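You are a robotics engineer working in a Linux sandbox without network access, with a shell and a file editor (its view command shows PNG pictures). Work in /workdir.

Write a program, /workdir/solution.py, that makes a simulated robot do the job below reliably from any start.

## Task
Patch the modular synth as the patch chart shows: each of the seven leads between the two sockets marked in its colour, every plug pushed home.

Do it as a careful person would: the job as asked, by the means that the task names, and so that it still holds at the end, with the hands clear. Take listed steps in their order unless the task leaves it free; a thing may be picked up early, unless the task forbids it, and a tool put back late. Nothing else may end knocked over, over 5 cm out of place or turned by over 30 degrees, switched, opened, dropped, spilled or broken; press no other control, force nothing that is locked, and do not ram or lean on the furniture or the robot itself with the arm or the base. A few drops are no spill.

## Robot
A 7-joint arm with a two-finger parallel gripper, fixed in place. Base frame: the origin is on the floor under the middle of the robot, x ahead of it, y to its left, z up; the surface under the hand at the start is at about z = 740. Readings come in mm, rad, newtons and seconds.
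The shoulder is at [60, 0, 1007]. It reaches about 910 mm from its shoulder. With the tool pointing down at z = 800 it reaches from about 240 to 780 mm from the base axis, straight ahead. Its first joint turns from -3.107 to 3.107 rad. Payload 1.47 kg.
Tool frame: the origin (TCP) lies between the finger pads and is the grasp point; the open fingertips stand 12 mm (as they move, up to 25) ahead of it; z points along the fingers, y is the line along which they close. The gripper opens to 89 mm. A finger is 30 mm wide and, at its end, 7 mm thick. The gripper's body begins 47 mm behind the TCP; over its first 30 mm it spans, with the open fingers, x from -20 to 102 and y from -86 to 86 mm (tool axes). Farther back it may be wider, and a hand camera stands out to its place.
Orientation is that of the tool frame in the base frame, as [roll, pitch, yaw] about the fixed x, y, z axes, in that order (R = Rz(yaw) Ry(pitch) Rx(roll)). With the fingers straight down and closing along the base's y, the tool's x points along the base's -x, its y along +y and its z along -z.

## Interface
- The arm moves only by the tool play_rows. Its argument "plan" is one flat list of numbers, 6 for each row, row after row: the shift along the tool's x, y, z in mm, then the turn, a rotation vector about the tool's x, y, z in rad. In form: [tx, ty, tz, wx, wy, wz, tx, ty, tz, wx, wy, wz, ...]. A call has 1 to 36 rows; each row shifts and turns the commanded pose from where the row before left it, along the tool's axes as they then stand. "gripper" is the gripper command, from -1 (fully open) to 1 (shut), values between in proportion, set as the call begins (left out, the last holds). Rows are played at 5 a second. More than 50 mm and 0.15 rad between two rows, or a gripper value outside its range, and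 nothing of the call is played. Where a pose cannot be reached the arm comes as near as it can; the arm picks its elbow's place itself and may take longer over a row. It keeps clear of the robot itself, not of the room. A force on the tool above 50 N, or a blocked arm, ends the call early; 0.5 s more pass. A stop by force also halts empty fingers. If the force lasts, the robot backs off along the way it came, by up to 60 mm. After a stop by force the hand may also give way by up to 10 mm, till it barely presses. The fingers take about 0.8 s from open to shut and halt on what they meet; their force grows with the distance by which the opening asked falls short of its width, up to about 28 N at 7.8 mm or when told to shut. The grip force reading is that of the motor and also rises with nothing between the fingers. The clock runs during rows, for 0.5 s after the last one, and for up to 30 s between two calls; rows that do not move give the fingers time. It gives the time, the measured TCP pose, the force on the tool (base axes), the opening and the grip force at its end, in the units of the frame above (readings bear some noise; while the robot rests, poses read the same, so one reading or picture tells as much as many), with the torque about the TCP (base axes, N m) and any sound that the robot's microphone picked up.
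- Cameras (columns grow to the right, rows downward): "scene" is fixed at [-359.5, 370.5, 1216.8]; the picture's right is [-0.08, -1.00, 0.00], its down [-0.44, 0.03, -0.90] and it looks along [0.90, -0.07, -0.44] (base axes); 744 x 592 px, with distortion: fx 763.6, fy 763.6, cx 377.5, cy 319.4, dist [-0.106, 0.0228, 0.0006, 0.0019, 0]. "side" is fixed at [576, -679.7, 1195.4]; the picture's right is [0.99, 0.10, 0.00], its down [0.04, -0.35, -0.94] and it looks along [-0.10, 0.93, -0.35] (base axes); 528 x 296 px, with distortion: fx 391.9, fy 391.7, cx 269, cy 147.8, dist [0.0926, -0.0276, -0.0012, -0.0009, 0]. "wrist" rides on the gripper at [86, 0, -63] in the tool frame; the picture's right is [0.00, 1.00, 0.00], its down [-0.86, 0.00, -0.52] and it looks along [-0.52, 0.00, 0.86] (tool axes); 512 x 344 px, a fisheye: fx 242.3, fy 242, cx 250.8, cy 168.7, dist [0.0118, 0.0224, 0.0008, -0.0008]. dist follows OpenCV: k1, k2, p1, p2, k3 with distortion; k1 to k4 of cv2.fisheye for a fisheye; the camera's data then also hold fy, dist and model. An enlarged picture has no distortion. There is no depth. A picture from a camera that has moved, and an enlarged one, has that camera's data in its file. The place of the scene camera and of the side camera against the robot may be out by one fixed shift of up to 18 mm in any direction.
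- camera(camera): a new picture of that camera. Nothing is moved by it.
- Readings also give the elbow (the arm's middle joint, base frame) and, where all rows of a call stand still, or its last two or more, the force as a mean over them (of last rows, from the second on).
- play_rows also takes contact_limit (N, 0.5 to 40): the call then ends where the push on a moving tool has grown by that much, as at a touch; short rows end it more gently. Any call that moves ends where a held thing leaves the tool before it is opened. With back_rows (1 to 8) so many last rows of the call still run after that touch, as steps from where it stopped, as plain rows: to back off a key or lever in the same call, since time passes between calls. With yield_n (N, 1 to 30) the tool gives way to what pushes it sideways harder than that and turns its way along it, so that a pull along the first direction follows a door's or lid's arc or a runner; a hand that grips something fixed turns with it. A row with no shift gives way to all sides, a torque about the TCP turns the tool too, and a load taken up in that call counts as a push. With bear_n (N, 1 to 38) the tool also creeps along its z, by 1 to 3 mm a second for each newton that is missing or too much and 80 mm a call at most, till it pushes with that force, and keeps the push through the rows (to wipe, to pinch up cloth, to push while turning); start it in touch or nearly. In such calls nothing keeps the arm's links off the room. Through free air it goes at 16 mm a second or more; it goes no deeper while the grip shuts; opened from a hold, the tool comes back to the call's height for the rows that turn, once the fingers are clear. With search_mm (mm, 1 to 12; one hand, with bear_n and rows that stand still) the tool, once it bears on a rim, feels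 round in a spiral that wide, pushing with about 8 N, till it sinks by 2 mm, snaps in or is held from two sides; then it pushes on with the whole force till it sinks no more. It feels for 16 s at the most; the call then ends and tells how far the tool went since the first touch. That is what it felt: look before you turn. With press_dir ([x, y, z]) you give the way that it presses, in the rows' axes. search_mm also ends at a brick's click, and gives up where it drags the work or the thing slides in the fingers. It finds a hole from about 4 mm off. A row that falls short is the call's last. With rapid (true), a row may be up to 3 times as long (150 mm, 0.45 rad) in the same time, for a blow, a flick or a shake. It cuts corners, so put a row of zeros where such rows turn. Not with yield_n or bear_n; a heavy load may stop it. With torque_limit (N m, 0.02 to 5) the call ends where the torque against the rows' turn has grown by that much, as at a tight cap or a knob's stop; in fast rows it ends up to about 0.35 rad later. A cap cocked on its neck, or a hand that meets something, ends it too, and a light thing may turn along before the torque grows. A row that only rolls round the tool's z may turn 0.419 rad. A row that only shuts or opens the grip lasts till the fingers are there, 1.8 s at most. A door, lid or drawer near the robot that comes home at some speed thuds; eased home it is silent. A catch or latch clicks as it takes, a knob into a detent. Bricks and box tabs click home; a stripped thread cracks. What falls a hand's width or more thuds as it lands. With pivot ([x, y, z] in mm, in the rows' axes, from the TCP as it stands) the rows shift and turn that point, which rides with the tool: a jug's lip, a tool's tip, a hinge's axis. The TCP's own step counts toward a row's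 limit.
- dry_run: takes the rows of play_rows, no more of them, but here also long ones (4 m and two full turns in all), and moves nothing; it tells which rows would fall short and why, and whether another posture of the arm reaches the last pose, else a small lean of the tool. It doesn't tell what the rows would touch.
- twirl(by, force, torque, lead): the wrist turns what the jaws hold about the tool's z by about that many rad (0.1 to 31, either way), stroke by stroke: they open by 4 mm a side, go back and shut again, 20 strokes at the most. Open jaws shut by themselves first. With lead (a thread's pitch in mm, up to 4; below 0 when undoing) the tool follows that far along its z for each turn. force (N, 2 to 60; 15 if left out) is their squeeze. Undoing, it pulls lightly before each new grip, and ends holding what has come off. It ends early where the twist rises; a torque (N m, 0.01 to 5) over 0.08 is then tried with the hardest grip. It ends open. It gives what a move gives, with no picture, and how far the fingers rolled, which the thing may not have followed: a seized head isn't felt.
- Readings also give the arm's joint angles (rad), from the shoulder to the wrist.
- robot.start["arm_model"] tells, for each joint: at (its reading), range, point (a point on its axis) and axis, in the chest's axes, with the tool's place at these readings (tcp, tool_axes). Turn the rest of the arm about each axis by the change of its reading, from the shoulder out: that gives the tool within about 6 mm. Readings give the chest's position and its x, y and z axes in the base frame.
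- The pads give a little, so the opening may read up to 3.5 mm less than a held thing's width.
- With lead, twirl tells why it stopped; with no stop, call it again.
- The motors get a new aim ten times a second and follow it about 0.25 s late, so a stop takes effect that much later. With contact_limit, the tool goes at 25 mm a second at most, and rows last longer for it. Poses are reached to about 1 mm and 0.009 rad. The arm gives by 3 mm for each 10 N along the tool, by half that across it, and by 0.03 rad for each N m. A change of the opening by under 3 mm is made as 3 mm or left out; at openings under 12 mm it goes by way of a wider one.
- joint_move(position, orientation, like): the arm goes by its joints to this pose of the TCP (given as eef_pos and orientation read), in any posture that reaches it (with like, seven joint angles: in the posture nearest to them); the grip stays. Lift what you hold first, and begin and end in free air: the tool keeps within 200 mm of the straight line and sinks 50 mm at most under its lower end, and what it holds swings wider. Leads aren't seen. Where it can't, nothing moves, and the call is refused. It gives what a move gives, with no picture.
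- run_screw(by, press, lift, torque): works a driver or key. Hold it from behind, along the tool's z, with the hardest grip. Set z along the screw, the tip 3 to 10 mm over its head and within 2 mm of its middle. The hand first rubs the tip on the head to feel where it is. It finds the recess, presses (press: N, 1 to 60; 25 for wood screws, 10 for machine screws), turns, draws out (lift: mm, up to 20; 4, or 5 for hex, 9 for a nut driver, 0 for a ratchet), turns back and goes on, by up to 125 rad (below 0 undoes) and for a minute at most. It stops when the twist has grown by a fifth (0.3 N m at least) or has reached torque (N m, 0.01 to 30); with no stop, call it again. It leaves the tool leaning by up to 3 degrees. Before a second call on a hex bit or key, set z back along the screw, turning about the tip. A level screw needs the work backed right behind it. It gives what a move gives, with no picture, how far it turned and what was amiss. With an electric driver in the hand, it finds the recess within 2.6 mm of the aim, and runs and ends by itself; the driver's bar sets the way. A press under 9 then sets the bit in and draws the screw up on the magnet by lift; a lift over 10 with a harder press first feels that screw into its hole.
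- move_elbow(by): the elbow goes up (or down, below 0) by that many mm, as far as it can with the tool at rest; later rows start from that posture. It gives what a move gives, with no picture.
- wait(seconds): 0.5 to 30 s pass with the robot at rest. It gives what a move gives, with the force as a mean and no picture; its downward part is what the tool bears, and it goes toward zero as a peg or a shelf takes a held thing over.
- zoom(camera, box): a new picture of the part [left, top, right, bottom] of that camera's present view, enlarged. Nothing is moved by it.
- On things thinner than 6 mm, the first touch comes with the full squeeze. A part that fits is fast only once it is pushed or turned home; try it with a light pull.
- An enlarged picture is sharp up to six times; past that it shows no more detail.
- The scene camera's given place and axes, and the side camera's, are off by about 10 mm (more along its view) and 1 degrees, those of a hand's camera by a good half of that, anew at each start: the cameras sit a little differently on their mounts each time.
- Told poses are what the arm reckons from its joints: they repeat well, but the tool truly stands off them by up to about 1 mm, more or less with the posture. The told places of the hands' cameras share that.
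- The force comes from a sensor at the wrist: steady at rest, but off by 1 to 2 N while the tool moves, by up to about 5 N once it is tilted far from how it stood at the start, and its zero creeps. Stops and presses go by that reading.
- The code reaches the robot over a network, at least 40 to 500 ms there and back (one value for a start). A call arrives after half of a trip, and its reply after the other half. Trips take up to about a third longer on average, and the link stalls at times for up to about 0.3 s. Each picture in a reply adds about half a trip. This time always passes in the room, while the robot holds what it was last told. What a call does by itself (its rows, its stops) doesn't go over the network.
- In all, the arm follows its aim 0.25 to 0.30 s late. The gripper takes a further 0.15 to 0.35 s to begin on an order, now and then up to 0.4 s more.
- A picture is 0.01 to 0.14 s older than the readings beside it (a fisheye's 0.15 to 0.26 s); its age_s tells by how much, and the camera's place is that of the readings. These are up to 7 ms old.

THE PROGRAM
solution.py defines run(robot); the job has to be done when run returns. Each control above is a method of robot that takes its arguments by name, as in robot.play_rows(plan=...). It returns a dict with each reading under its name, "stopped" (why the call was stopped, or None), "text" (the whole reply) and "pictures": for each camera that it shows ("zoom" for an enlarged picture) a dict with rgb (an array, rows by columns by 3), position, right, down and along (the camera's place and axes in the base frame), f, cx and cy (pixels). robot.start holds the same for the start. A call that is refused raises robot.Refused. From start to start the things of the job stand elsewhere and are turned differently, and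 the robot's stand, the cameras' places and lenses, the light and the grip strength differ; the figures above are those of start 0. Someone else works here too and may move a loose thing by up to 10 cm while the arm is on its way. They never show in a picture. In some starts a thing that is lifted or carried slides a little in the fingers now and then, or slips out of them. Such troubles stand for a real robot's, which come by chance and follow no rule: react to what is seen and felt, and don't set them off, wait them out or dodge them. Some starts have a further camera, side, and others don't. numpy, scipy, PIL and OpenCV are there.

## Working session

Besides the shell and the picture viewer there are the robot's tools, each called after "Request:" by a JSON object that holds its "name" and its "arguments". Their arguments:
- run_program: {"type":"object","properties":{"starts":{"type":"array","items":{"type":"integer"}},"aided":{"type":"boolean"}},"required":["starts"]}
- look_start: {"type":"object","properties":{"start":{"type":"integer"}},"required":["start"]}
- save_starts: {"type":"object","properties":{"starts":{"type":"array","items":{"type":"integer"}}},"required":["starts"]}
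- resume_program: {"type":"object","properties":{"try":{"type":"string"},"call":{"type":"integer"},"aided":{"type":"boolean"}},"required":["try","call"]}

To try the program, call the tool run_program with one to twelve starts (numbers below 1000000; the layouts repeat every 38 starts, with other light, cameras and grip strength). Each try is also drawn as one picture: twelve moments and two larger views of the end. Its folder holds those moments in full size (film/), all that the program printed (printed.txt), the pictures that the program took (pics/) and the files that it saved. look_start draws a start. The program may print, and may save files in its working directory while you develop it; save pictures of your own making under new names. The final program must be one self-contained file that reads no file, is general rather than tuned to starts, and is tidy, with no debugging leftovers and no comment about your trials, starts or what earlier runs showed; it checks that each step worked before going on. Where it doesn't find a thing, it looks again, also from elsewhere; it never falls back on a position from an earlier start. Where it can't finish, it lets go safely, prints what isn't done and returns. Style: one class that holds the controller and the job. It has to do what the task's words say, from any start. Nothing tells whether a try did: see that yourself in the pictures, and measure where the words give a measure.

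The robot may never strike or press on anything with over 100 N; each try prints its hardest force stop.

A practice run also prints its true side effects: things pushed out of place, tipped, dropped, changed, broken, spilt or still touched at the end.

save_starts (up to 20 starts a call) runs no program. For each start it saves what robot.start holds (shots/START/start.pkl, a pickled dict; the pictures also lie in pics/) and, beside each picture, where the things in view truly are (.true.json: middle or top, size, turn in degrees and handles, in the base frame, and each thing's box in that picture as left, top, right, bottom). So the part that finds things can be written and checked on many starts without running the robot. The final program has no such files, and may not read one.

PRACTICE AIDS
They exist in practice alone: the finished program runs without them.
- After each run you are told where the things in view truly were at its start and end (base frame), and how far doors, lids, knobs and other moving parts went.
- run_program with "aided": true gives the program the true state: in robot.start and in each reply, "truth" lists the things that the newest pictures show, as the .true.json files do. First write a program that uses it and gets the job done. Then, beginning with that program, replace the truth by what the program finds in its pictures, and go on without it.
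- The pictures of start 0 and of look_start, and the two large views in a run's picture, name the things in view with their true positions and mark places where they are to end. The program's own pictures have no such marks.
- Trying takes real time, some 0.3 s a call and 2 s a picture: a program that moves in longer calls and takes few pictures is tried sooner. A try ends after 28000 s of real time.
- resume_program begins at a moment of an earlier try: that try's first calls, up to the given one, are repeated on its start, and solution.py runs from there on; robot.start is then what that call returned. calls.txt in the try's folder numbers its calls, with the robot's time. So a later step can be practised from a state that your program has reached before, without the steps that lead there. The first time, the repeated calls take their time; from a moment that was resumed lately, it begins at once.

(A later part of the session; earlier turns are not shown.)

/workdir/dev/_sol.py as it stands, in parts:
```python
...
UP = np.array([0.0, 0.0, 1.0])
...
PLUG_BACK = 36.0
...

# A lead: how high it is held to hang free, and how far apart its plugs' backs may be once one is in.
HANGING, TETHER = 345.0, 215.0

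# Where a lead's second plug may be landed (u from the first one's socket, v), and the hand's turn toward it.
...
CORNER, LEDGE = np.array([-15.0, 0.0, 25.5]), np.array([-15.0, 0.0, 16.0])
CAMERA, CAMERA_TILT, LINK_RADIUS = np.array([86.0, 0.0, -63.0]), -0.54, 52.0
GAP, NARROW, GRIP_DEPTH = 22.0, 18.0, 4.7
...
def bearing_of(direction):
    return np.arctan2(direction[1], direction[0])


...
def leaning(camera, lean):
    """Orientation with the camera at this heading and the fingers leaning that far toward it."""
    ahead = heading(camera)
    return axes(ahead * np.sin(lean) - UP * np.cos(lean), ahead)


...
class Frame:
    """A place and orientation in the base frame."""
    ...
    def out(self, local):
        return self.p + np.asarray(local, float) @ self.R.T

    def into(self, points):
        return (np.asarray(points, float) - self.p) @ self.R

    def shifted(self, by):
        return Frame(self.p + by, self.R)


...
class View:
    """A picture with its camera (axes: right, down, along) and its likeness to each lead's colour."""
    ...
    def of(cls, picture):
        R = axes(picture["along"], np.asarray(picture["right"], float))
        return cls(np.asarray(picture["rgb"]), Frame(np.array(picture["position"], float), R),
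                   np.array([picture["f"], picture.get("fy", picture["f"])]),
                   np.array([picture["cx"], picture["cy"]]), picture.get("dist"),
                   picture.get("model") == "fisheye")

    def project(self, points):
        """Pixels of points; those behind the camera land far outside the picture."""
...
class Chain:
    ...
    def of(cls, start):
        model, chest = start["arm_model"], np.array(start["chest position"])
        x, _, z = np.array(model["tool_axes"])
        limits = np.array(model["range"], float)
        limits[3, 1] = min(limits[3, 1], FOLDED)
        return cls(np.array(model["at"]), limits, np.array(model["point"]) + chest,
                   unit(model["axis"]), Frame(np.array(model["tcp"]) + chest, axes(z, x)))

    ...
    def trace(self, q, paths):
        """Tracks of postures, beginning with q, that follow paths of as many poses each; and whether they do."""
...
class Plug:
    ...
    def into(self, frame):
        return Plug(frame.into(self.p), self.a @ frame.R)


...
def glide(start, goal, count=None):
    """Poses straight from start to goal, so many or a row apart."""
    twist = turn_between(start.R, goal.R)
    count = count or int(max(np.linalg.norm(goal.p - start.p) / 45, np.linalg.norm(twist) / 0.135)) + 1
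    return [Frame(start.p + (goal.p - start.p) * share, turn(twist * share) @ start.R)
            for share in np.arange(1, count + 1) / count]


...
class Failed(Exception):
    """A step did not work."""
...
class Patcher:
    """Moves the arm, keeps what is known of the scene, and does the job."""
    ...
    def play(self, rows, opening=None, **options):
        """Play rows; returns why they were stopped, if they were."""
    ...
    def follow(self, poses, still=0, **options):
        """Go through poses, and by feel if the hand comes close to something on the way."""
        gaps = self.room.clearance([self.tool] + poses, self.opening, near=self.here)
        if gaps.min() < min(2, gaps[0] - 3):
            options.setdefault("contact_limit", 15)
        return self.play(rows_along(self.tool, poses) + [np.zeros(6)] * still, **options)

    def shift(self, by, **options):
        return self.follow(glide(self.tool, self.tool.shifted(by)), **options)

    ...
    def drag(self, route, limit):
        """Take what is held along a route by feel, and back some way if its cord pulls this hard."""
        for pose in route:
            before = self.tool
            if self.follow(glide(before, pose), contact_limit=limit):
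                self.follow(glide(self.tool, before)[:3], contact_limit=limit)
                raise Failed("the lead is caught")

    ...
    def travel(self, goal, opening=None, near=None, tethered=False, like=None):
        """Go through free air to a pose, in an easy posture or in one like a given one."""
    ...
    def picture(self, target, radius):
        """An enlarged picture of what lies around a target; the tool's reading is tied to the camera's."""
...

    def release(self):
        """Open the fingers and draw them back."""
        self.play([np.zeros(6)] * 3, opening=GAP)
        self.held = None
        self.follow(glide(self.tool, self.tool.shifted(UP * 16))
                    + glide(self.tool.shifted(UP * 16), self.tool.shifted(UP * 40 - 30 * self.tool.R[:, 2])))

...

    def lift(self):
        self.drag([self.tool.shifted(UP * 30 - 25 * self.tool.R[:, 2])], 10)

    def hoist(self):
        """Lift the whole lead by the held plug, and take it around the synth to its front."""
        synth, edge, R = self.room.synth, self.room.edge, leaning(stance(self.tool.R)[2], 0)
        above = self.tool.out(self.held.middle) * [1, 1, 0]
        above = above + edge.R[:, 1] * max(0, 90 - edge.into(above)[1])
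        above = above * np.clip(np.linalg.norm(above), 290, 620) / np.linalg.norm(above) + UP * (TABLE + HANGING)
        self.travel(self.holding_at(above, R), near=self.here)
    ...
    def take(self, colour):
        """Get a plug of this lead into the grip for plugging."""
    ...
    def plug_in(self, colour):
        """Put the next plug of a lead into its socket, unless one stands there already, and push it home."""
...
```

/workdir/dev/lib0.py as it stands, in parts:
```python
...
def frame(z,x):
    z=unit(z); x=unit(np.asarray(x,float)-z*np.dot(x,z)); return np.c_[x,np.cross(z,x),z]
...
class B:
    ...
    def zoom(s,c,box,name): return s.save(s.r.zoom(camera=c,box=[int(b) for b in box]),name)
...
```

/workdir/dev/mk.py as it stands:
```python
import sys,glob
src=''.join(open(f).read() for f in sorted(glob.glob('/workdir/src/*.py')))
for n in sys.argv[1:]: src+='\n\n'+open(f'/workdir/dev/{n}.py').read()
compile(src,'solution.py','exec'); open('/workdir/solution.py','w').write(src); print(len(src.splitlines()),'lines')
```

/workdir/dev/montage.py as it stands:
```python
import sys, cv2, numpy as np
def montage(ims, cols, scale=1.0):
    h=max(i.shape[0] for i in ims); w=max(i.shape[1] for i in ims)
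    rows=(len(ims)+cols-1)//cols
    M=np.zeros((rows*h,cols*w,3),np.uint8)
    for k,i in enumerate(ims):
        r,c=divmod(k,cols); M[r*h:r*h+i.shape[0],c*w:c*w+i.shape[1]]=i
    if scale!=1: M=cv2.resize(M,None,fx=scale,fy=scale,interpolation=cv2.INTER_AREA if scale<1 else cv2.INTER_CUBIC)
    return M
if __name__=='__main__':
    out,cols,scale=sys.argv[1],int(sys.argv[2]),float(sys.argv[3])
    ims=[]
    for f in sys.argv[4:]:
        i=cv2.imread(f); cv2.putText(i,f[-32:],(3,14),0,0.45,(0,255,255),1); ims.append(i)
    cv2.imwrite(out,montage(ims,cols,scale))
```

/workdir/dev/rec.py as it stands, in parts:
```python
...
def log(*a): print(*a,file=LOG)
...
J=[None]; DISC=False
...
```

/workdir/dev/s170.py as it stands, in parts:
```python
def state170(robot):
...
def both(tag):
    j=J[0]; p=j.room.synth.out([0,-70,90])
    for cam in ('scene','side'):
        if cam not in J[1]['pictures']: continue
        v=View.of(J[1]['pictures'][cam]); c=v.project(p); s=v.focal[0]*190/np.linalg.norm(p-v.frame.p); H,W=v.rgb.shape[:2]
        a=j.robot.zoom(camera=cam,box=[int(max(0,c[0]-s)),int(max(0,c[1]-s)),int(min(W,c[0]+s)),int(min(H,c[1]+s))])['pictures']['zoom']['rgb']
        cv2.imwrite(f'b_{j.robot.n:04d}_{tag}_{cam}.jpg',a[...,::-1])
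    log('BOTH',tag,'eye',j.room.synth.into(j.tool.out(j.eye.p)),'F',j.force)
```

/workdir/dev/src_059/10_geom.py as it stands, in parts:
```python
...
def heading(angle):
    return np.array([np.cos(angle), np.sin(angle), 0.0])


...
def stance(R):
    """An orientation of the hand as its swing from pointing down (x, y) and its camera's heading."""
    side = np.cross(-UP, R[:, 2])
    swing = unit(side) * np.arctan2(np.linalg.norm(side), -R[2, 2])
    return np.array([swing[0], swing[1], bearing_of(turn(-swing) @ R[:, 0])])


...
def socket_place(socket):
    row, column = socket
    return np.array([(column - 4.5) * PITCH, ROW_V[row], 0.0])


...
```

View /tmp/m130.png

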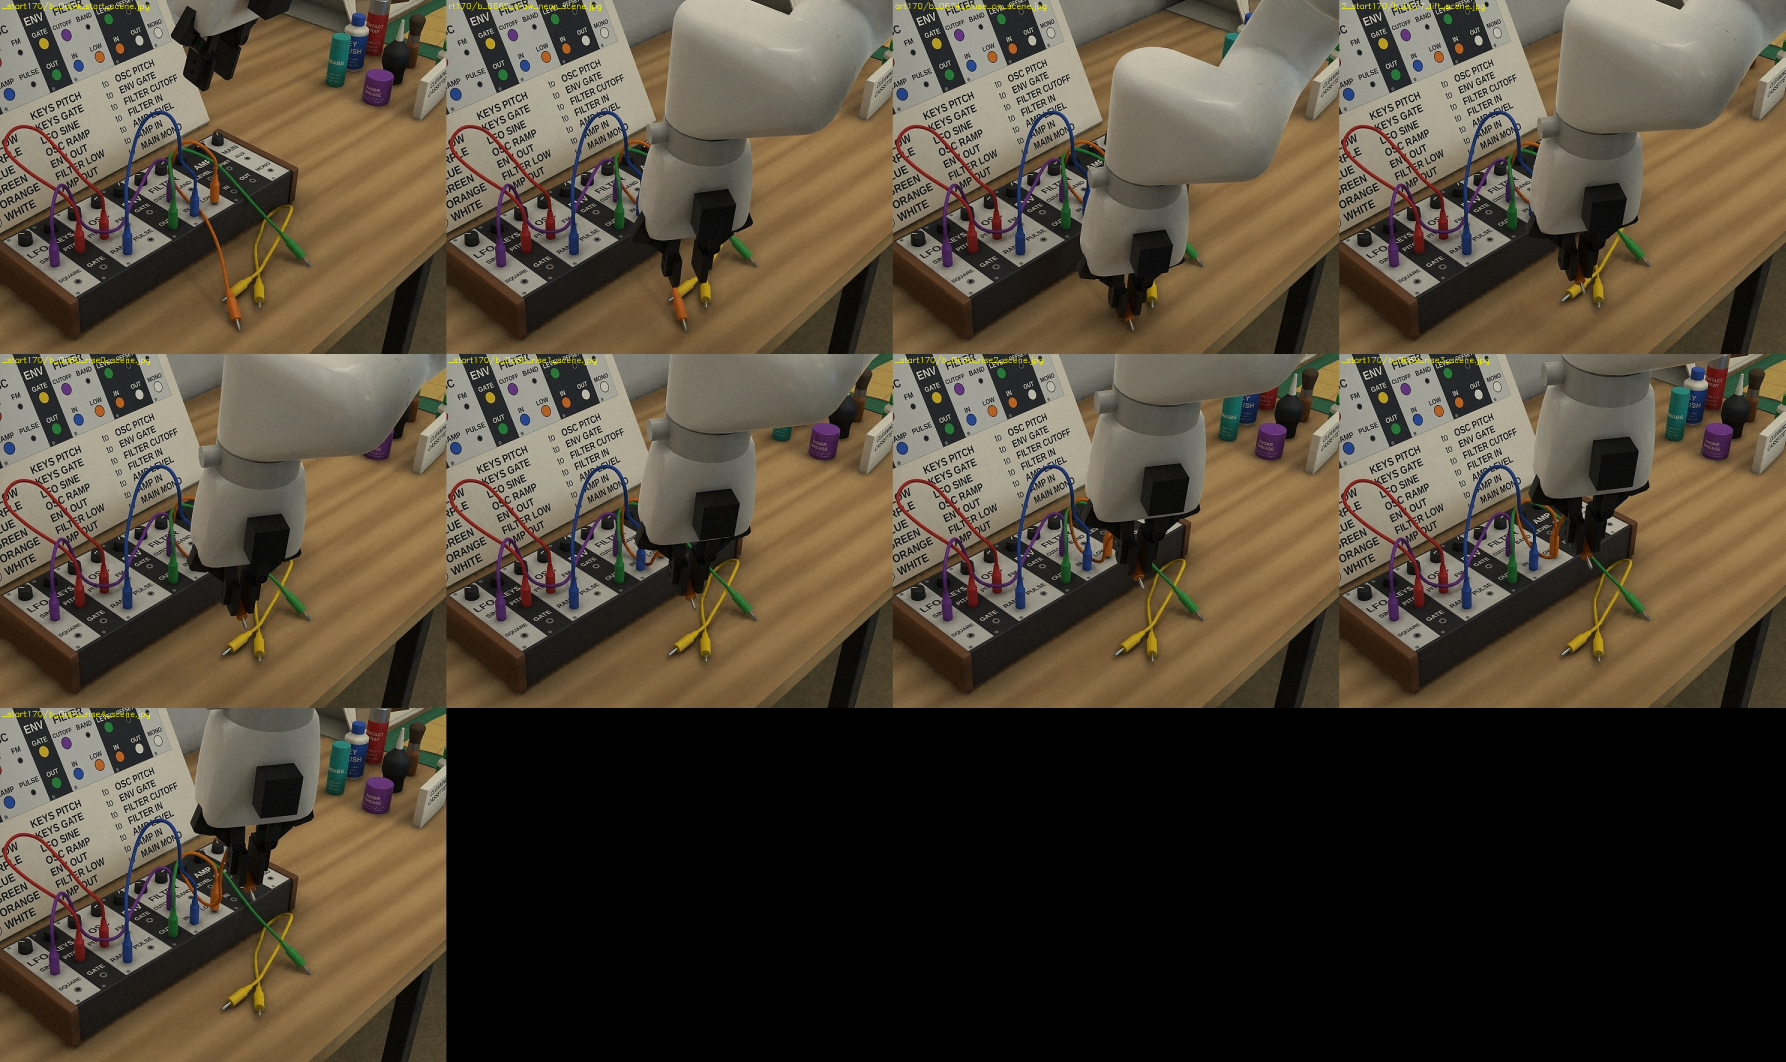

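```bash
cd /workdir; cat > dev/e23.py <<'E'
def run(robot):
    j=state170(robot)
    s=j.room.synth
    def eye_to(u,v,w,**k):
        return j.shift(s.out([u,v,w])-j.tool.out(j.eye.p),**k)
    try:
        j.take('orange')
        j.lift()
        eye_to(-45,-66,105); eye_to(-45,5,105,contact_limit=6); both('in')
        low=j.tool
        for k in range(5):
            stop=j.shift(UP*25,contact_limit=4,still=2); log('rise',k,stop,j.force); 
            if stop or k in(1,3): both(f'rise{k}')
            if stop: break
        v=j.picture(j.tool.out(CORNER),300); cv2.imwrite('w_hooked.jpg',v.rgb[...,::-1])
        j.follow(glide(j.tool,low.shifted(-UP*10)),contact_limit=6); both('down')
        stop=j.shift(-100*s.R[:,1],contact_limit=4,still=2); log('back',stop,j.force); both('back')
        stop=j.shift(UP*130,contact_limit=4,still=2); log('up',stop,j.force); both('up')
    except Exception as e: print(repr(e)); log(traceback.format_exc())
E
python3 dev/mk.py rec s170 e23
```

```text
2425 lines
```

Request:
{"name": "resume_program", "arguments": {"try": "060_start170", "call": 652}}

```text
start 170: the program ran to its end; ended at 951 s after 41 calls; force stops 0; side effects: mod orange lead b is still touched; picture: runs/063_start170/film.png
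truly, at the start (base frame, mm): red patch lead middle [147.0, 609.0, 742.0]; red patch plug middle [194.0, 522.0, 745.0], turned -136.0 degrees; red patch plug middle [227.0, 551.0, 745.0], turned -136.0 degrees; yellow patch lead middle [466.0, 94.0, 742.0]; yellow patch plug middle [388.0, 156.0, 745.0], turned -138.0 degrees; yellow patch plug middle [422.0, 183.0, 745.0], turned -138.0 degrees; purple patch lead middle [753.0, 141.0, 742.0]; purple patch plug middle [658.0, 173.0, 745.0], turned -119.0 degrees; purple patch plug middle [681.0, 211.0, 745.0], turned -118.0 degrees; blue patch lead middle [169.0, 372.0, 743.0]; blue patch plug middle [208.0, 285.0, 745.0], turned -145.0 degrees; blue patch plug middle [246.0, 308.0, 745.0], turned -145.0 degrees; green patch lead middle [292.0, 682.0, 742.0]; green patch plug middle [380.0, 637.0, 745.0], turned -101.0 degrees; green patch plug middle [391.0, 680.0, 745.0], turned -101.0 degrees; orange patch lead middle [654.0, 138.0, 742.0]
truly, at the end (base frame, mm): red patch lead middle [352.0, 471.0, 874.0]; red patch plug middle [315.0, 444.0, 803.0], turned -175.0 degrees; red patch plug middle [339.0, 418.0, 803.0], turned -116.0 degrees; yellow patch lead middle [383.0, 223.0, 752.0]; yellow patch plug middle [294.0, 245.0, 746.0], turned 81.0 degrees; yellow patch plug middle [300.0, 270.0, 746.0], turned 47.0 degrees; purple patch lead middle [352.0, 417.0, 834.0]; purple patch plug middle [410.0, 341.0, 803.0], turned 74.0 degrees; purple patch plug middle [291.0, 469.0, 803.0], turned 19.0 degrees; blue patch lead middle [348.0, 357.0, 889.0]; blue patch plug middle [381.0, 314.0, 803.0], turned -104.0 degrees; blue patch plug middle [310.0, 391.0, 804.0], turned -58.0 degrees; green patch lead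 middle [419.0, 287.0, 825.0]; green patch plug middle [358.0, 340.0, 803.0], turned -167.0 degrees; green patch plug middle [362.0, 192.0, 753.0], turned -95.0 degrees; orange patch lead middle [333.0, 300.0, 876.0]
```

```bash
cd /workdir; grep -E "^(BOTH|rise|back|up)" runs/063_start170/log.txt | cut -c1-200; python3 dev/montage.py /tmp/m131.png 4 0.6 runs/063_start170/b_*.jpg runs/063_start170/w_hooked.jpg
```

```text
BOTH in eye [-44.84   5.24 104.5 ] F [ 0.4  0.1 -0.1]
rise 0 None [ 0.6  0.2 -0.1]
rise 1 None [ 0.6 -0.2  0.1]
BOTH rise1 eye [-45.47   5.15 154.3 ] F [ 0.6 -0.2  0.1]
rise 2 None [ 0.8 -0.2 -0.1]
rise 3 None [ 0.5  0.  -0.4]
BOTH rise3 eye [-45.04   5.02 204.4 ] F [ 0.5  0.  -0.4]
rise 4 None [ 0.7 -0.2 -0.3]
BOTH down eye [-44.88   5.42  93.86] F [0.7 0.1 0.1]
back None [ 0.9  0.2 -0.3]
BOTH back eye [-43.98 -94.32  93.96] F [ 0.9  0.2 -0.3]
up None [ 0.8  0.  -0.5]
BOTH up eye [-44.46 -94.69 224.16] F [ 0.8  0.  -0.5]
```

View /tmp/m131.png

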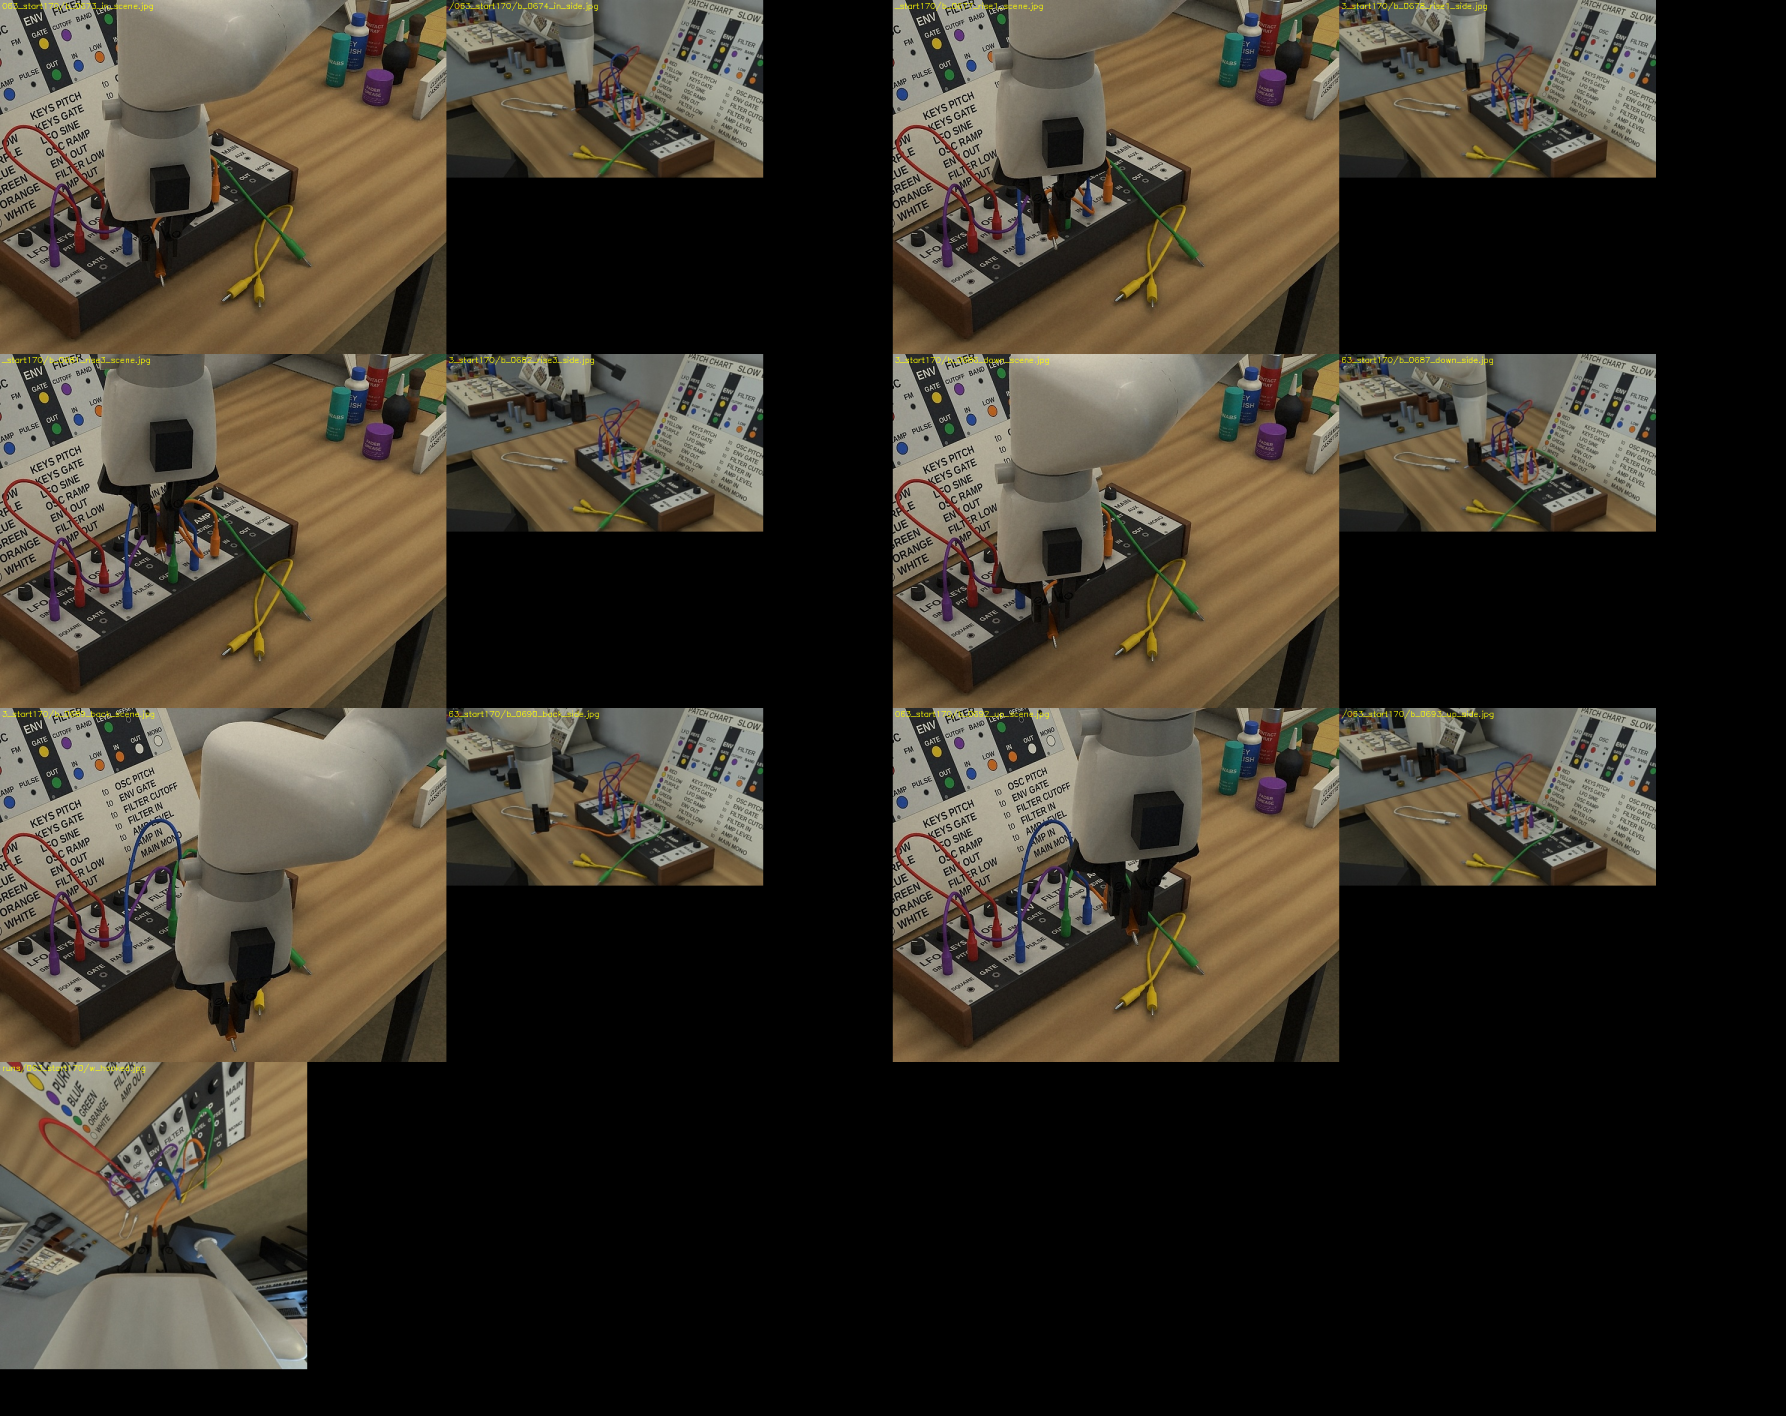

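```bash
cd /workdir; cat > dev/e23.py <<'E'
def side(tag):
    j=J[0]; p=j.room.synth.out([-35,-30,130])
    v=View.of(J[1]['pictures']['side']); c=v.project(p); s=v.focal[0]*130/np.linalg.norm(p-v.frame.p); H,W=v.rgb.shape[:2]
    a=j.robot.zoom(camera='side',box=[int(max(0,c[0]-s)),int(max(0,c[1]-s)),int(min(W,c[0]+s)),int(min(H,c[1]+s))])['pictures']['zoom']['rgb']
    cv2.imwrite(f'b_{j.robot.n:04d}_{tag}.jpg',a[...,::-1])
    log('BOTH',tag,'eye',j.room.synth.into(j.tool.out(j.eye.p)),'F',j.force)
def run(robot):
    j=state170(robot)
    s=j.room.synth
    R=leaning(bearing_of(s.R[:,1]),np.radians(-15))
    def at(u,v,w): return Frame(s.out([u,v,w])-R@j.eye.p,R)
    try:
        j.travel(at(-35,-110,200),10)
        j.follow(glide(j.tool,at(-35,-110,105))); 
        j.follow(glide(j.tool,at(-40,28,112)),contact_limit=6); side('in')
        low=j.tool
        for k in range(6):
            stop=j.shift(UP*25,contact_limit=4,still=2); log('rise',k,stop,j.force); side(f'rise{k}')
            if stop: break
        if stop:
            j.follow(glide(j.tool,low.shifted(-UP*5)),contact_limit=6); side('down')
            stop=j.shift(-130*s.R[:,1],contact_limit=4,still=2); log('back',stop,j.force); side('back')
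            stop=j.shift(UP*130,contact_limit=4,still=2); log('up',stop,j.force); side('up')
    except Exception as e: print(repr(e)); log(traceback.format_exc())
E
grep -n "def leaning" -A6 src/*.py; python3 dev/mk.py rec s170 e23
```

```text
src/10_geom.py:55:def leaning(camera, lean):
src/10_geom.py-56-    """Orientation with the camera at this heading and the fingers leaning that far toward it."""
src/10_geom.py-57-    ahead = heading(camera)
src/10_geom.py-58-    return axes(ahead * np.sin(lean) - UP * np.cos(lean), ahead)
src/10_geom.py-59-
src/10_geom.py-60-
src/10_geom.py-61-@dataclass
2430 lines
```

Request:
{"name": "resume_program", "arguments": {"try": "060_start170", "call": 652}}

```text
start 170: the program ran to its end; ended at 917 s after 14 calls; force stops 0; side effects: mod blue lead is still touched; picture: runs/064_start170/film.png
truly, at the start (base frame, mm): red patch lead middle [147.0, 609.0, 742.0]; red patch plug middle [194.0, 522.0, 745.0], turned -136.0 degrees; red patch plug middle [227.0, 551.0, 745.0], turned -136.0 degrees; yellow patch lead middle [466.0, 94.0, 742.0]; yellow patch plug middle [388.0, 156.0, 745.0], turned -138.0 degrees; yellow patch plug middle [422.0, 183.0, 745.0], turned -138.0 degrees; purple patch lead middle [753.0, 141.0, 742.0]; purple patch plug middle [658.0, 173.0, 745.0], turned -119.0 degrees; purple patch plug middle [681.0, 211.0, 745.0], turned -118.0 degrees; blue patch lead middle [169.0, 372.0, 743.0]; blue patch plug middle [208.0, 285.0, 745.0], turned -145.0 degrees; blue patch plug middle [246.0, 308.0, 745.0], turned -145.0 degrees; green patch lead middle [292.0, 682.0, 742.0]; green patch plug middle [380.0, 637.0, 745.0], turned -101.0 degrees; green patch plug middle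 [391.0, 680.0, 745.0], turned -101.0 degrees; orange patch lead middle [654.0, 138.0, 742.0]
truly, at the end (base frame, mm): red patch lead middle [352.0, 471.0, 874.0]; red patch plug middle [315.0, 444.0, 803.0], turned -175.0 degrees; red patch plug middle [339.0, 418.0, 803.0], turned -115.0 degrees; yellow patch lead middle [383.0, 223.0, 752.0]; yellow patch plug middle [294.0, 245.0, 746.0], turned 81.0 degrees; yellow patch plug middle [300.0, 270.0, 746.0], turned 48.0 degrees; purple patch lead middle [352.0, 417.0, 834.0]; purple patch plug middle [410.0, 341.0, 803.0], turned 73.0 degrees; purple patch plug middle [291.0, 469.0, 803.0], turned 19.0 degrees; blue patch lead middle [319.0, 327.0, 883.0]; blue patch plug middle [381.0, 314.0, 803.0], turned -104.0 degrees; blue patch plug middle [310.0, 391.0, 804.0], turned -57.0 degrees; green patch lead middle [418.0, 295.0, 819.0]; green patch plug middle [358.0, 340.0, 803.0], turned -167.0 degrees; green patch plug middle [362.0, 192.0, 753.0], turned -94.0 degrees; orange patch lead middle [380.0, 309.0, 816.0]
```

```bash
cd /workdir; grep -E "^(BOTH|rise|back|up)" runs/064_start170/log.txt | cut -c1-200; python3 dev/montage.py /tmp/m132.png 4 0.8 runs/064_start170/b_*.jpg
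```

```text
BOTH in eye [-39.08  27.06 110.86] F [ 0.  -0.2 -0.1]
rise 0 stopped in row 3: the force on the tool changed by as much as was asked; the commanded pose now lies on the row's line, as far along as the tool got [-0.4 -0.5 -1.5]
BOTH rise0 eye [-39.66  25.43 130.55] F [-0.4 -0.5 -1.5]
BOTH down eye [-39.47  27.52 107.06] F [0.7 0.  0.2]
back stopped in row 3: the force on the tool changed by as much as was asked; the commanded pose now lies on the row's line, as far along as the tool got [ 2.3  1.3 -2. ]
BOTH back eye [-39.61 -92.55 104.45] F [ 2.3  1.3 -2. ]
up stopped in row 1: the force on the tool changed by as much as was asked; the commanded pose now lies on the row's line, as far along as the tool got [ 2.6  1.5 -2.5]
BOTH up eye [-39.56 -92.8  106.25] F [ 2.6  1.5 -2.5]
```

View /tmp/m132.png

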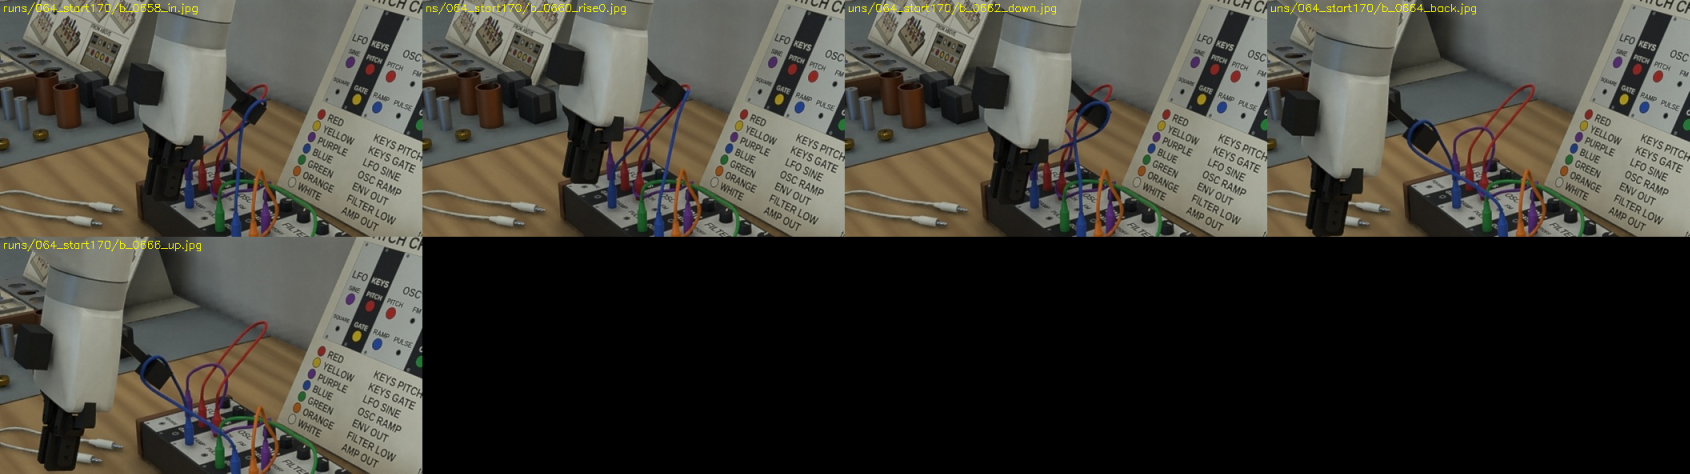

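```bash
cd /workdir; python3 - <<'E'
s=open('/workdir/dev/e23.py').read()
a=s.index("        low=j.tool"); b=s.index("    except Exception")
s=s[:a]+'''        j.shift(UP*25,contact_limit=4); j.follow(glide(j.tool,at(-40,28,107)))
        j.follow(glide(j.tool,at(-40,-60,105)),contact_limit=4); side('hooked')
        stop=j.shift(UP*100,contact_limit=4,still=2); log('rise',stop,j.force); side('rise')
        j.follow(glide(j.tool,at(-40,-60,58))); side('down')
        stop=j.shift(-70*s.R[:,1],contact_limit=4,still=2); log('back',stop,j.force); side('back')
        stop=j.shift(UP*150,contact_limit=4,still=2); log('up',stop,j.force); side('up')
        if stop:
            j.follow(glide(j.tool,at(-40,-60,58))); j.follow(glide(j.tool,at(-40,-10,58))); side('deep')
            stop=j.shift(-120*s.R[:,1],contact_limit=4,still=2); log('back',stop,j.force); side('back2')
            stop=j.shift(UP*150,contact_limit=4,still=2); log('up',stop,j.force); side('up2')
'''+s[b:]
open('/workdir/dev/e23.py','w').write(s)
E
python3 dev/mk.py rec s170 e23
```

```text
2432 lines
```

Request:
{"name": "resume_program", "arguments": {"try": "060_start170", "call": 652}}

```text
start 170: the program ran to its end; ended at 927 s after 18 calls; force stops 0; side effects: none; picture: runs/065_start170/film.png
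truly, at the start (base frame, mm): red patch lead middle [147.0, 609.0, 742.0]; red patch plug middle [194.0, 522.0, 745.0], turned -136.0 degrees; red patch plug middle [227.0, 551.0, 745.0], turned -136.0 degrees; yellow patch lead middle [466.0, 94.0, 742.0]; yellow patch plug middle [388.0, 156.0, 745.0], turned -138.0 degrees; yellow patch plug middle [422.0, 183.0, 745.0], turned -138.0 degrees; purple patch lead middle [753.0, 141.0, 742.0]; purple patch plug middle [658.0, 173.0, 745.0], turned -119.0 degrees; purple patch plug middle [681.0, 211.0, 745.0], turned -118.0 degrees; blue patch lead middle [169.0, 372.0, 743.0]; blue patch plug middle [208.0, 285.0, 745.0], turned -145.0 degrees; blue patch plug middle [246.0, 308.0, 745.0], turned -145.0 degrees; green patch lead middle [292.0, 682.0, 742.0]; green patch plug middle [380.0, 637.0, 745.0], turned -101.0 degrees; green patch plug middle [391.0, 680.0, 745.0], turned -101.0 degrees; orange patch lead middle [654.0, 138.0, 742.0]
truly, at the end (base frame, mm): red patch lead middle [352.0, 471.0, 874.0]; red patch plug middle [315.0, 444.0, 803.0], turned -175.0 degrees; red patch plug middle [339.0, 418.0, 803.0], turned -115.0 degrees; yellow patch lead middle [383.0, 223.0, 752.0]; yellow patch plug middle [294.0, 245.0, 746.0], turned 81.0 degrees; yellow patch plug middle [300.0, 270.0, 746.0], turned 48.0 degrees; purple patch lead middle [352.0, 417.0, 834.0]; purple patch plug middle [410.0, 341.0, 803.0], turned 73.0 degrees; purple patch plug middle [291.0, 469.0, 803.0], turned 19.0 degrees; blue patch lead middle [346.0, 355.0, 890.0]; blue patch plug middle [381.0, 314.0, 803.0], turned -104.0 degrees; blue patch plug middle [310.0, 391.0, 804.0], turned -57.0 degrees; green patch lead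 middle [418.0, 295.0, 819.0]; green patch plug middle [358.0, 340.0, 803.0], turned -167.0 degrees; green patch plug middle [362.0, 192.0, 753.0], turned -94.0 degrees; orange patch lead middle [380.0, 309.0, 816.0]
```

```bash
cd /workdir; d=$(ls -d runs/06*_start170 | tail -1); grep -E "^(BOTH|rise|back|up)" $d/log.txt | cut -c1-200; python3 dev/montage.py /tmp/m133.png 4 0.8 $d/b_*.jpg
```

```text
BOTH in eye [-38.77  27.91 112.36] F [ 0.2 -0.1 -0.2]
BOTH hooked eye [-40.11 -60.42 105.26] F [0.9 0.5 0.2]
rise stopped in row 1: the force on the tool changed by as much as was asked; the commanded pose now lies on the row's line, as far along as the tool got [ 1.2  0.3 -1.1]
BOTH rise eye [-40.84 -60.05 120.16] F [ 1.2  0.3 -1.1]
BOTH down eye [-38.37 -58.71  59.26] F [0.3 0.4 0.7]
back None [0.7 0.1 0.2]
BOTH back eye [ -37.94 -129.47   59.06] F [0.7 0.1 0.2]
up None [0.9 0.1 0.3]
BOTH up eye [ -37.91 -129.74  209.36] F [0.9 0.1 0.3]
```

View /tmp/m133.png

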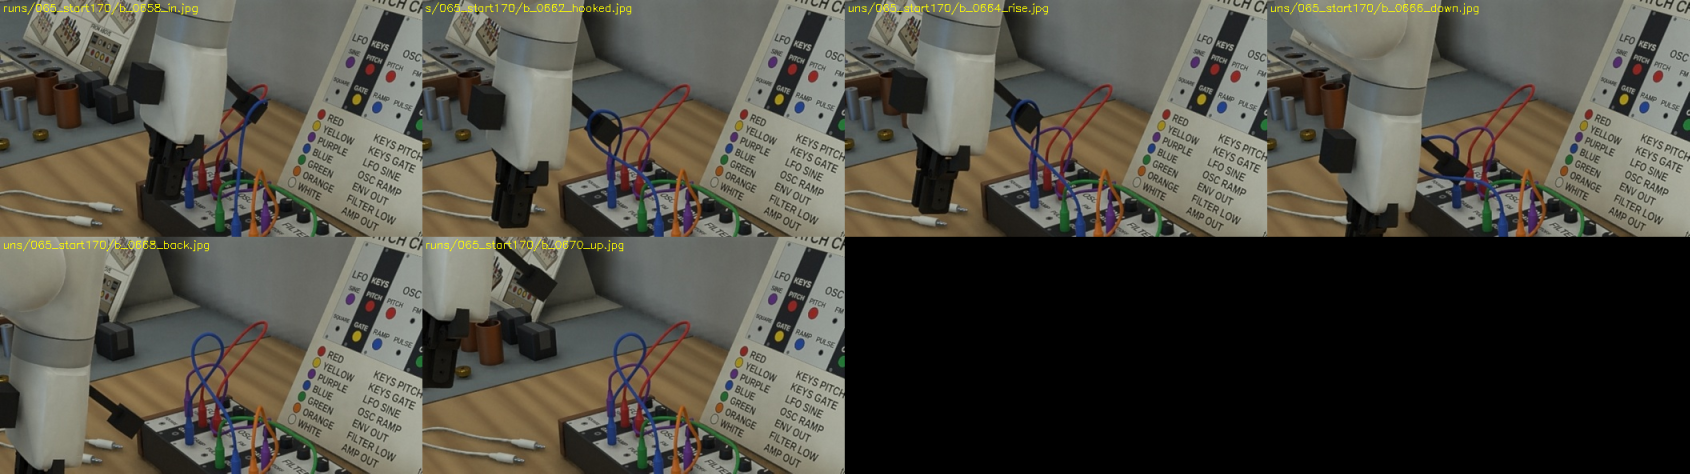

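```bash
cd /workdir; cat dev/ed.py; sed -n 40,62p src/10_geom.py; python3 - <<'E'
import sys; sys.path.insert(0,'/workdir/dev')
def rep(f,a,b):
    s=open(f'/workdir/src/{f}.py').read(); assert s.count(a)==1,(f,a,s.count(a)); open(f'/workdir/src/{f}.py','w').write(s.replace(a,b))
rep('00_head','''# A lead: how high it is held to hang free, and how far apart its plugs' backs may be once one is in.
HANGING, TETHER = 345.0, 215.0
''','''# A lead: its cord's length, how high it is held to hang free, how far apart its plugs' backs may be once one is in.
CORD, HANGING, TETHER = 300.0, 345.0, 215.0
''')
rep('64_take','''    def release(self):
        """Open the fingers and draw them back."""
        self.play([np.zeros(6)] * 3, opening=GAP)
        self.held = None
        self.follow(glide(self.tool, self.tool.shifted(UP * 16))
''','''    def in_loops(self, pose):
        """Whether the cord of a patched lead could be looped over the hand's camera in this pose."""
        camera = self.room.synth.into(pose.out(CAMERA))
        return any(sum(np.linalg.norm(camera - socket_place(socket) - UP * PLUG_BACK) for socket in pair) < CORD
                   for pair in self.patch.values() if set(pair) <= set(self.room.plugs))

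    def slip_loops(self):
        """Rise by feel out of the reach of the patched leads; returns whether the hand is free of them.

        A loop that holds the camera goes slack as the hand sinks again, and slips off as it backs away.
        """
        level, back = self.tool.p[2] + 5, -heading(stance(self.tool.R)[2])
        for limit in (4, 6, 10):
            height = next(height for height in count(0, 10) if not self.in_loops(self.tool.shifted(UP * height)))
            if not height or not self.shift(UP * height, contact_limit=limit):
                return True
            self.shift(UP * min(0, level - self.tool.p[2]))
            self.shift(70 * back, contact_limit=limit)
        return False

    def release(self):
        """Open the fingers and draw them back."""
        self.play([np.zeros(6)] * 3, opening=GAP)
        self.held = None
        self.slip_loops()
        self.follow(glide(self.tool, self.tool.shifted(UP * 16))
''')
rep('64_take','''    def lift(self):
        self.drag([self.tool.shifted(UP * 30 - 25 * self.tool.R[:, 2])], 10)
''','''    def lift(self):
        """Raise the plug that was just taken."""
        low = self.tool.p[2]
        if not self.slip_loops():
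            self.held = None
            raise Failed("a cord holds the hand")
        if self.tool.p[2] < low + 45:
            self.drag([self.tool.shifted(UP * 30 - 25 * self.tool.R[:, 2])], 10)
''')
E
grep -n "count\b" src/*.py
```

```text
def sub(p,a,b):
    p='/workdir/'+p; s=open(p).read(); assert s.count(a)==1,(p,a,s.count(a)); open(p,'w').write(s.replace(a,b))
def between(p,a,b,new):
    p='/workdir/'+p; s=open(p).read(); i=s.index(a); k=s.index(b,i+1) if b else len(s); open(p,'w').write(s[:i]+new+s[k:])
    """Errors, in spreads, with the large ones made to count less."""
    return errors / (1 + (errors / 2) ** 2) ** 0.35


def stance(R):
    """An orientation of the hand as its swing from pointing down (x, y) and its camera's heading."""
    side = np.cross(-UP, R[:, 2])
    swing = unit(side) * np.arctan2(np.linalg.norm(side), -R[2, 2])
    return np.array([swing[0], swing[1], bearing_of(turn(-swing) @ R[:, 0])])


def from_stance(values):
    return turn([values[0], values[1], 0.0]) @ axes(-UP, heading(values[2]))


def leaning(camera, lean):
    """Orientation with the camera at this heading and the fingers leaning that far toward it."""
    ahead = heading(camera)
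    return axes(ahead * np.sin(lean) - UP * np.cos(lean), ahead)


@dataclass
class Frame:
src/10_geom.py:40:    """Errors, in spreads, with the large ones made to count less."""
src/20_synth.py:35:def synth_candidates(views, count=3):
src/20_synth.py:47:    for _ in range(count):
src/30_plugs.py:85:def thick_spots(view, colour, count):
src/30_plugs.py:92:    return np.column_stack([columns, rows])[np.argsort(-spots[rows, columns])[:count]]
src/30_plugs.py:99:def guess_plugs(views, colour, heights, pitches, count=10):
src/30_plugs.py:107:    for ray in views[0].rays(thick_spots(views[0], colour, count)):
src/40_room.py:112:def glide(start, goal, count=None):
src/40_room.py:115:    count = count or int(max(np.linalg.norm(goal.p - start.p) / 45, np.linalg.norm(twist) / 0.135)) + 1
src/40_room.py:117:            for share in np.arange(1, count + 1) / count]
src/60_job.py:95:        count = max(1, int(np.ceil(length / step)))
src/60_job.py:96:        return bool(self.play([np.r_[way @ self.tool.R * length / count, 0, 0, 0]] * count, contact_limit=limit))
src/64_take.py:96:            height = next(height for height in count(0, 10) if not self.in_loops(self.tool.shifted(UP * height)))
src/66_plug.py:236:        runs, count = ndimage.label(self.awkwardness(poses, NARROW) < 3)
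src/66_plug.py:237:        return max((sides[runs == run + 1] for run in range(count)), key=len, default=[])[:11]
```

```bash
cd /workdir; sed -i 's/next(height for height in count(0, 10) if not self.in_loops(self.tool.shifted(UP \* height)))/next(up for up in range(0, 400, 10) if not self.in_loops(self.tool.shifted(UP * up)))/' src/64_take.py; python3 - <<'E'
s=open('/workdir/dev/e23.py').read()
a=s.index("        j.travel(at(-35"); b=s.index("    except Exception")
s=s[:a]+'''        take=Patcher.take
        def hooked_take(j,colour):
            take(j,colour); j.shift(UP*30)
            j.follow(glide(j.tool,at(-35,-100,105)))
            j.follow(glide(j.tool,at(-40,28,112)),contact_limit=6)
            j.shift(UP*25,contact_limit=4); j.follow(glide(j.tool,at(-40,28,107)))
            j.follow(glide(j.tool,at(-40,-60,105)),contact_limit=4)
            j.follow(glide(j.tool,at(-40,-60,59))); side('down')
        Patcher.take=hooked_take
        lift=Patcher.lift
        def l(j): lift(j); side('lifted')
        Patcher.lift=l
        Patcher.clear_sockets=lambda j,c: None
        trace(Patcher,['slip_loops'])
        j.plug_in('orange'); side('end')
'''+s[b:]
open('/workdir/dev/e24.py','w').write(s)
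E
python3 dev/mk.py rec s170 e24
```

```text
2461 lines
```

Request:
{"name": "resume_program", "arguments": {"try": "060_start170", "call": 652}}

```text
start 170: the program ran to its end; ended at 975 s after 58 calls; force stops 0; side effects: none; picture: runs/066_start170/film.png
truly, at the start (base frame, mm): red patch lead middle [147.0, 609.0, 742.0]; red patch plug middle [194.0, 522.0, 745.0], turned -136.0 degrees; red patch plug middle [227.0, 551.0, 745.0], turned -136.0 degrees; yellow patch lead middle [466.0, 94.0, 742.0]; yellow patch plug middle [388.0, 156.0, 745.0], turned -138.0 degrees; yellow patch plug middle [422.0, 183.0, 745.0], turned -138.0 degrees; purple patch lead middle [753.0, 141.0, 742.0]; purple patch plug middle [658.0, 173.0, 745.0], turned -119.0 degrees; purple patch plug middle [681.0, 211.0, 745.0], turned -118.0 degrees; blue patch lead middle [169.0, 372.0, 743.0]; blue patch plug middle [208.0, 285.0, 745.0], turned -145.0 degrees; blue patch plug middle [246.0, 308.0, 745.0], turned -145.0 degrees; green patch lead middle [292.0, 682.0, 742.0]; green patch plug middle [380.0, 637.0, 745.0], turned -101.0 degrees; green patch plug middle [391.0, 680.0, 745.0], turned -101.0 degrees; orange patch lead middle [654.0, 138.0, 742.0]
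truly, at the end (base frame, mm): red patch lead middle [352.0, 471.0, 874.0]; red patch plug middle [315.0, 444.0, 803.0], turned -175.0 degrees; red patch plug middle [339.0, 418.0, 803.0], turned -116.0 degrees; yellow patch lead middle [384.0, 223.0, 751.0]; yellow patch plug middle [294.0, 245.0, 746.0], turned 80.0 degrees; yellow patch plug middle [300.0, 270.0, 746.0], turned 47.0 degrees; purple patch lead middle [352.0, 417.0, 834.0]; purple patch plug middle [410.0, 341.0, 803.0], turned 74.0 degrees; purple patch plug middle [291.0, 469.0, 803.0], turned 18.0 degrees; blue patch lead middle [348.0, 357.0, 890.0]; blue patch plug middle [381.0, 314.0, 803.0], turned -104.0 degrees; blue patch plug middle [310.0, 391.0, 804.0], turned -57.0 degrees; green patch lead middle [420.0, 288.0, 829.0]; green patch plug middle [358.0, 340.0, 803.0], turned -168.0 degrees; green patch plug middle [365.0, 195.0, 753.0], turned -91.0 degrees; orange patch lead middle [410.0, 297.0, 833.0]
```

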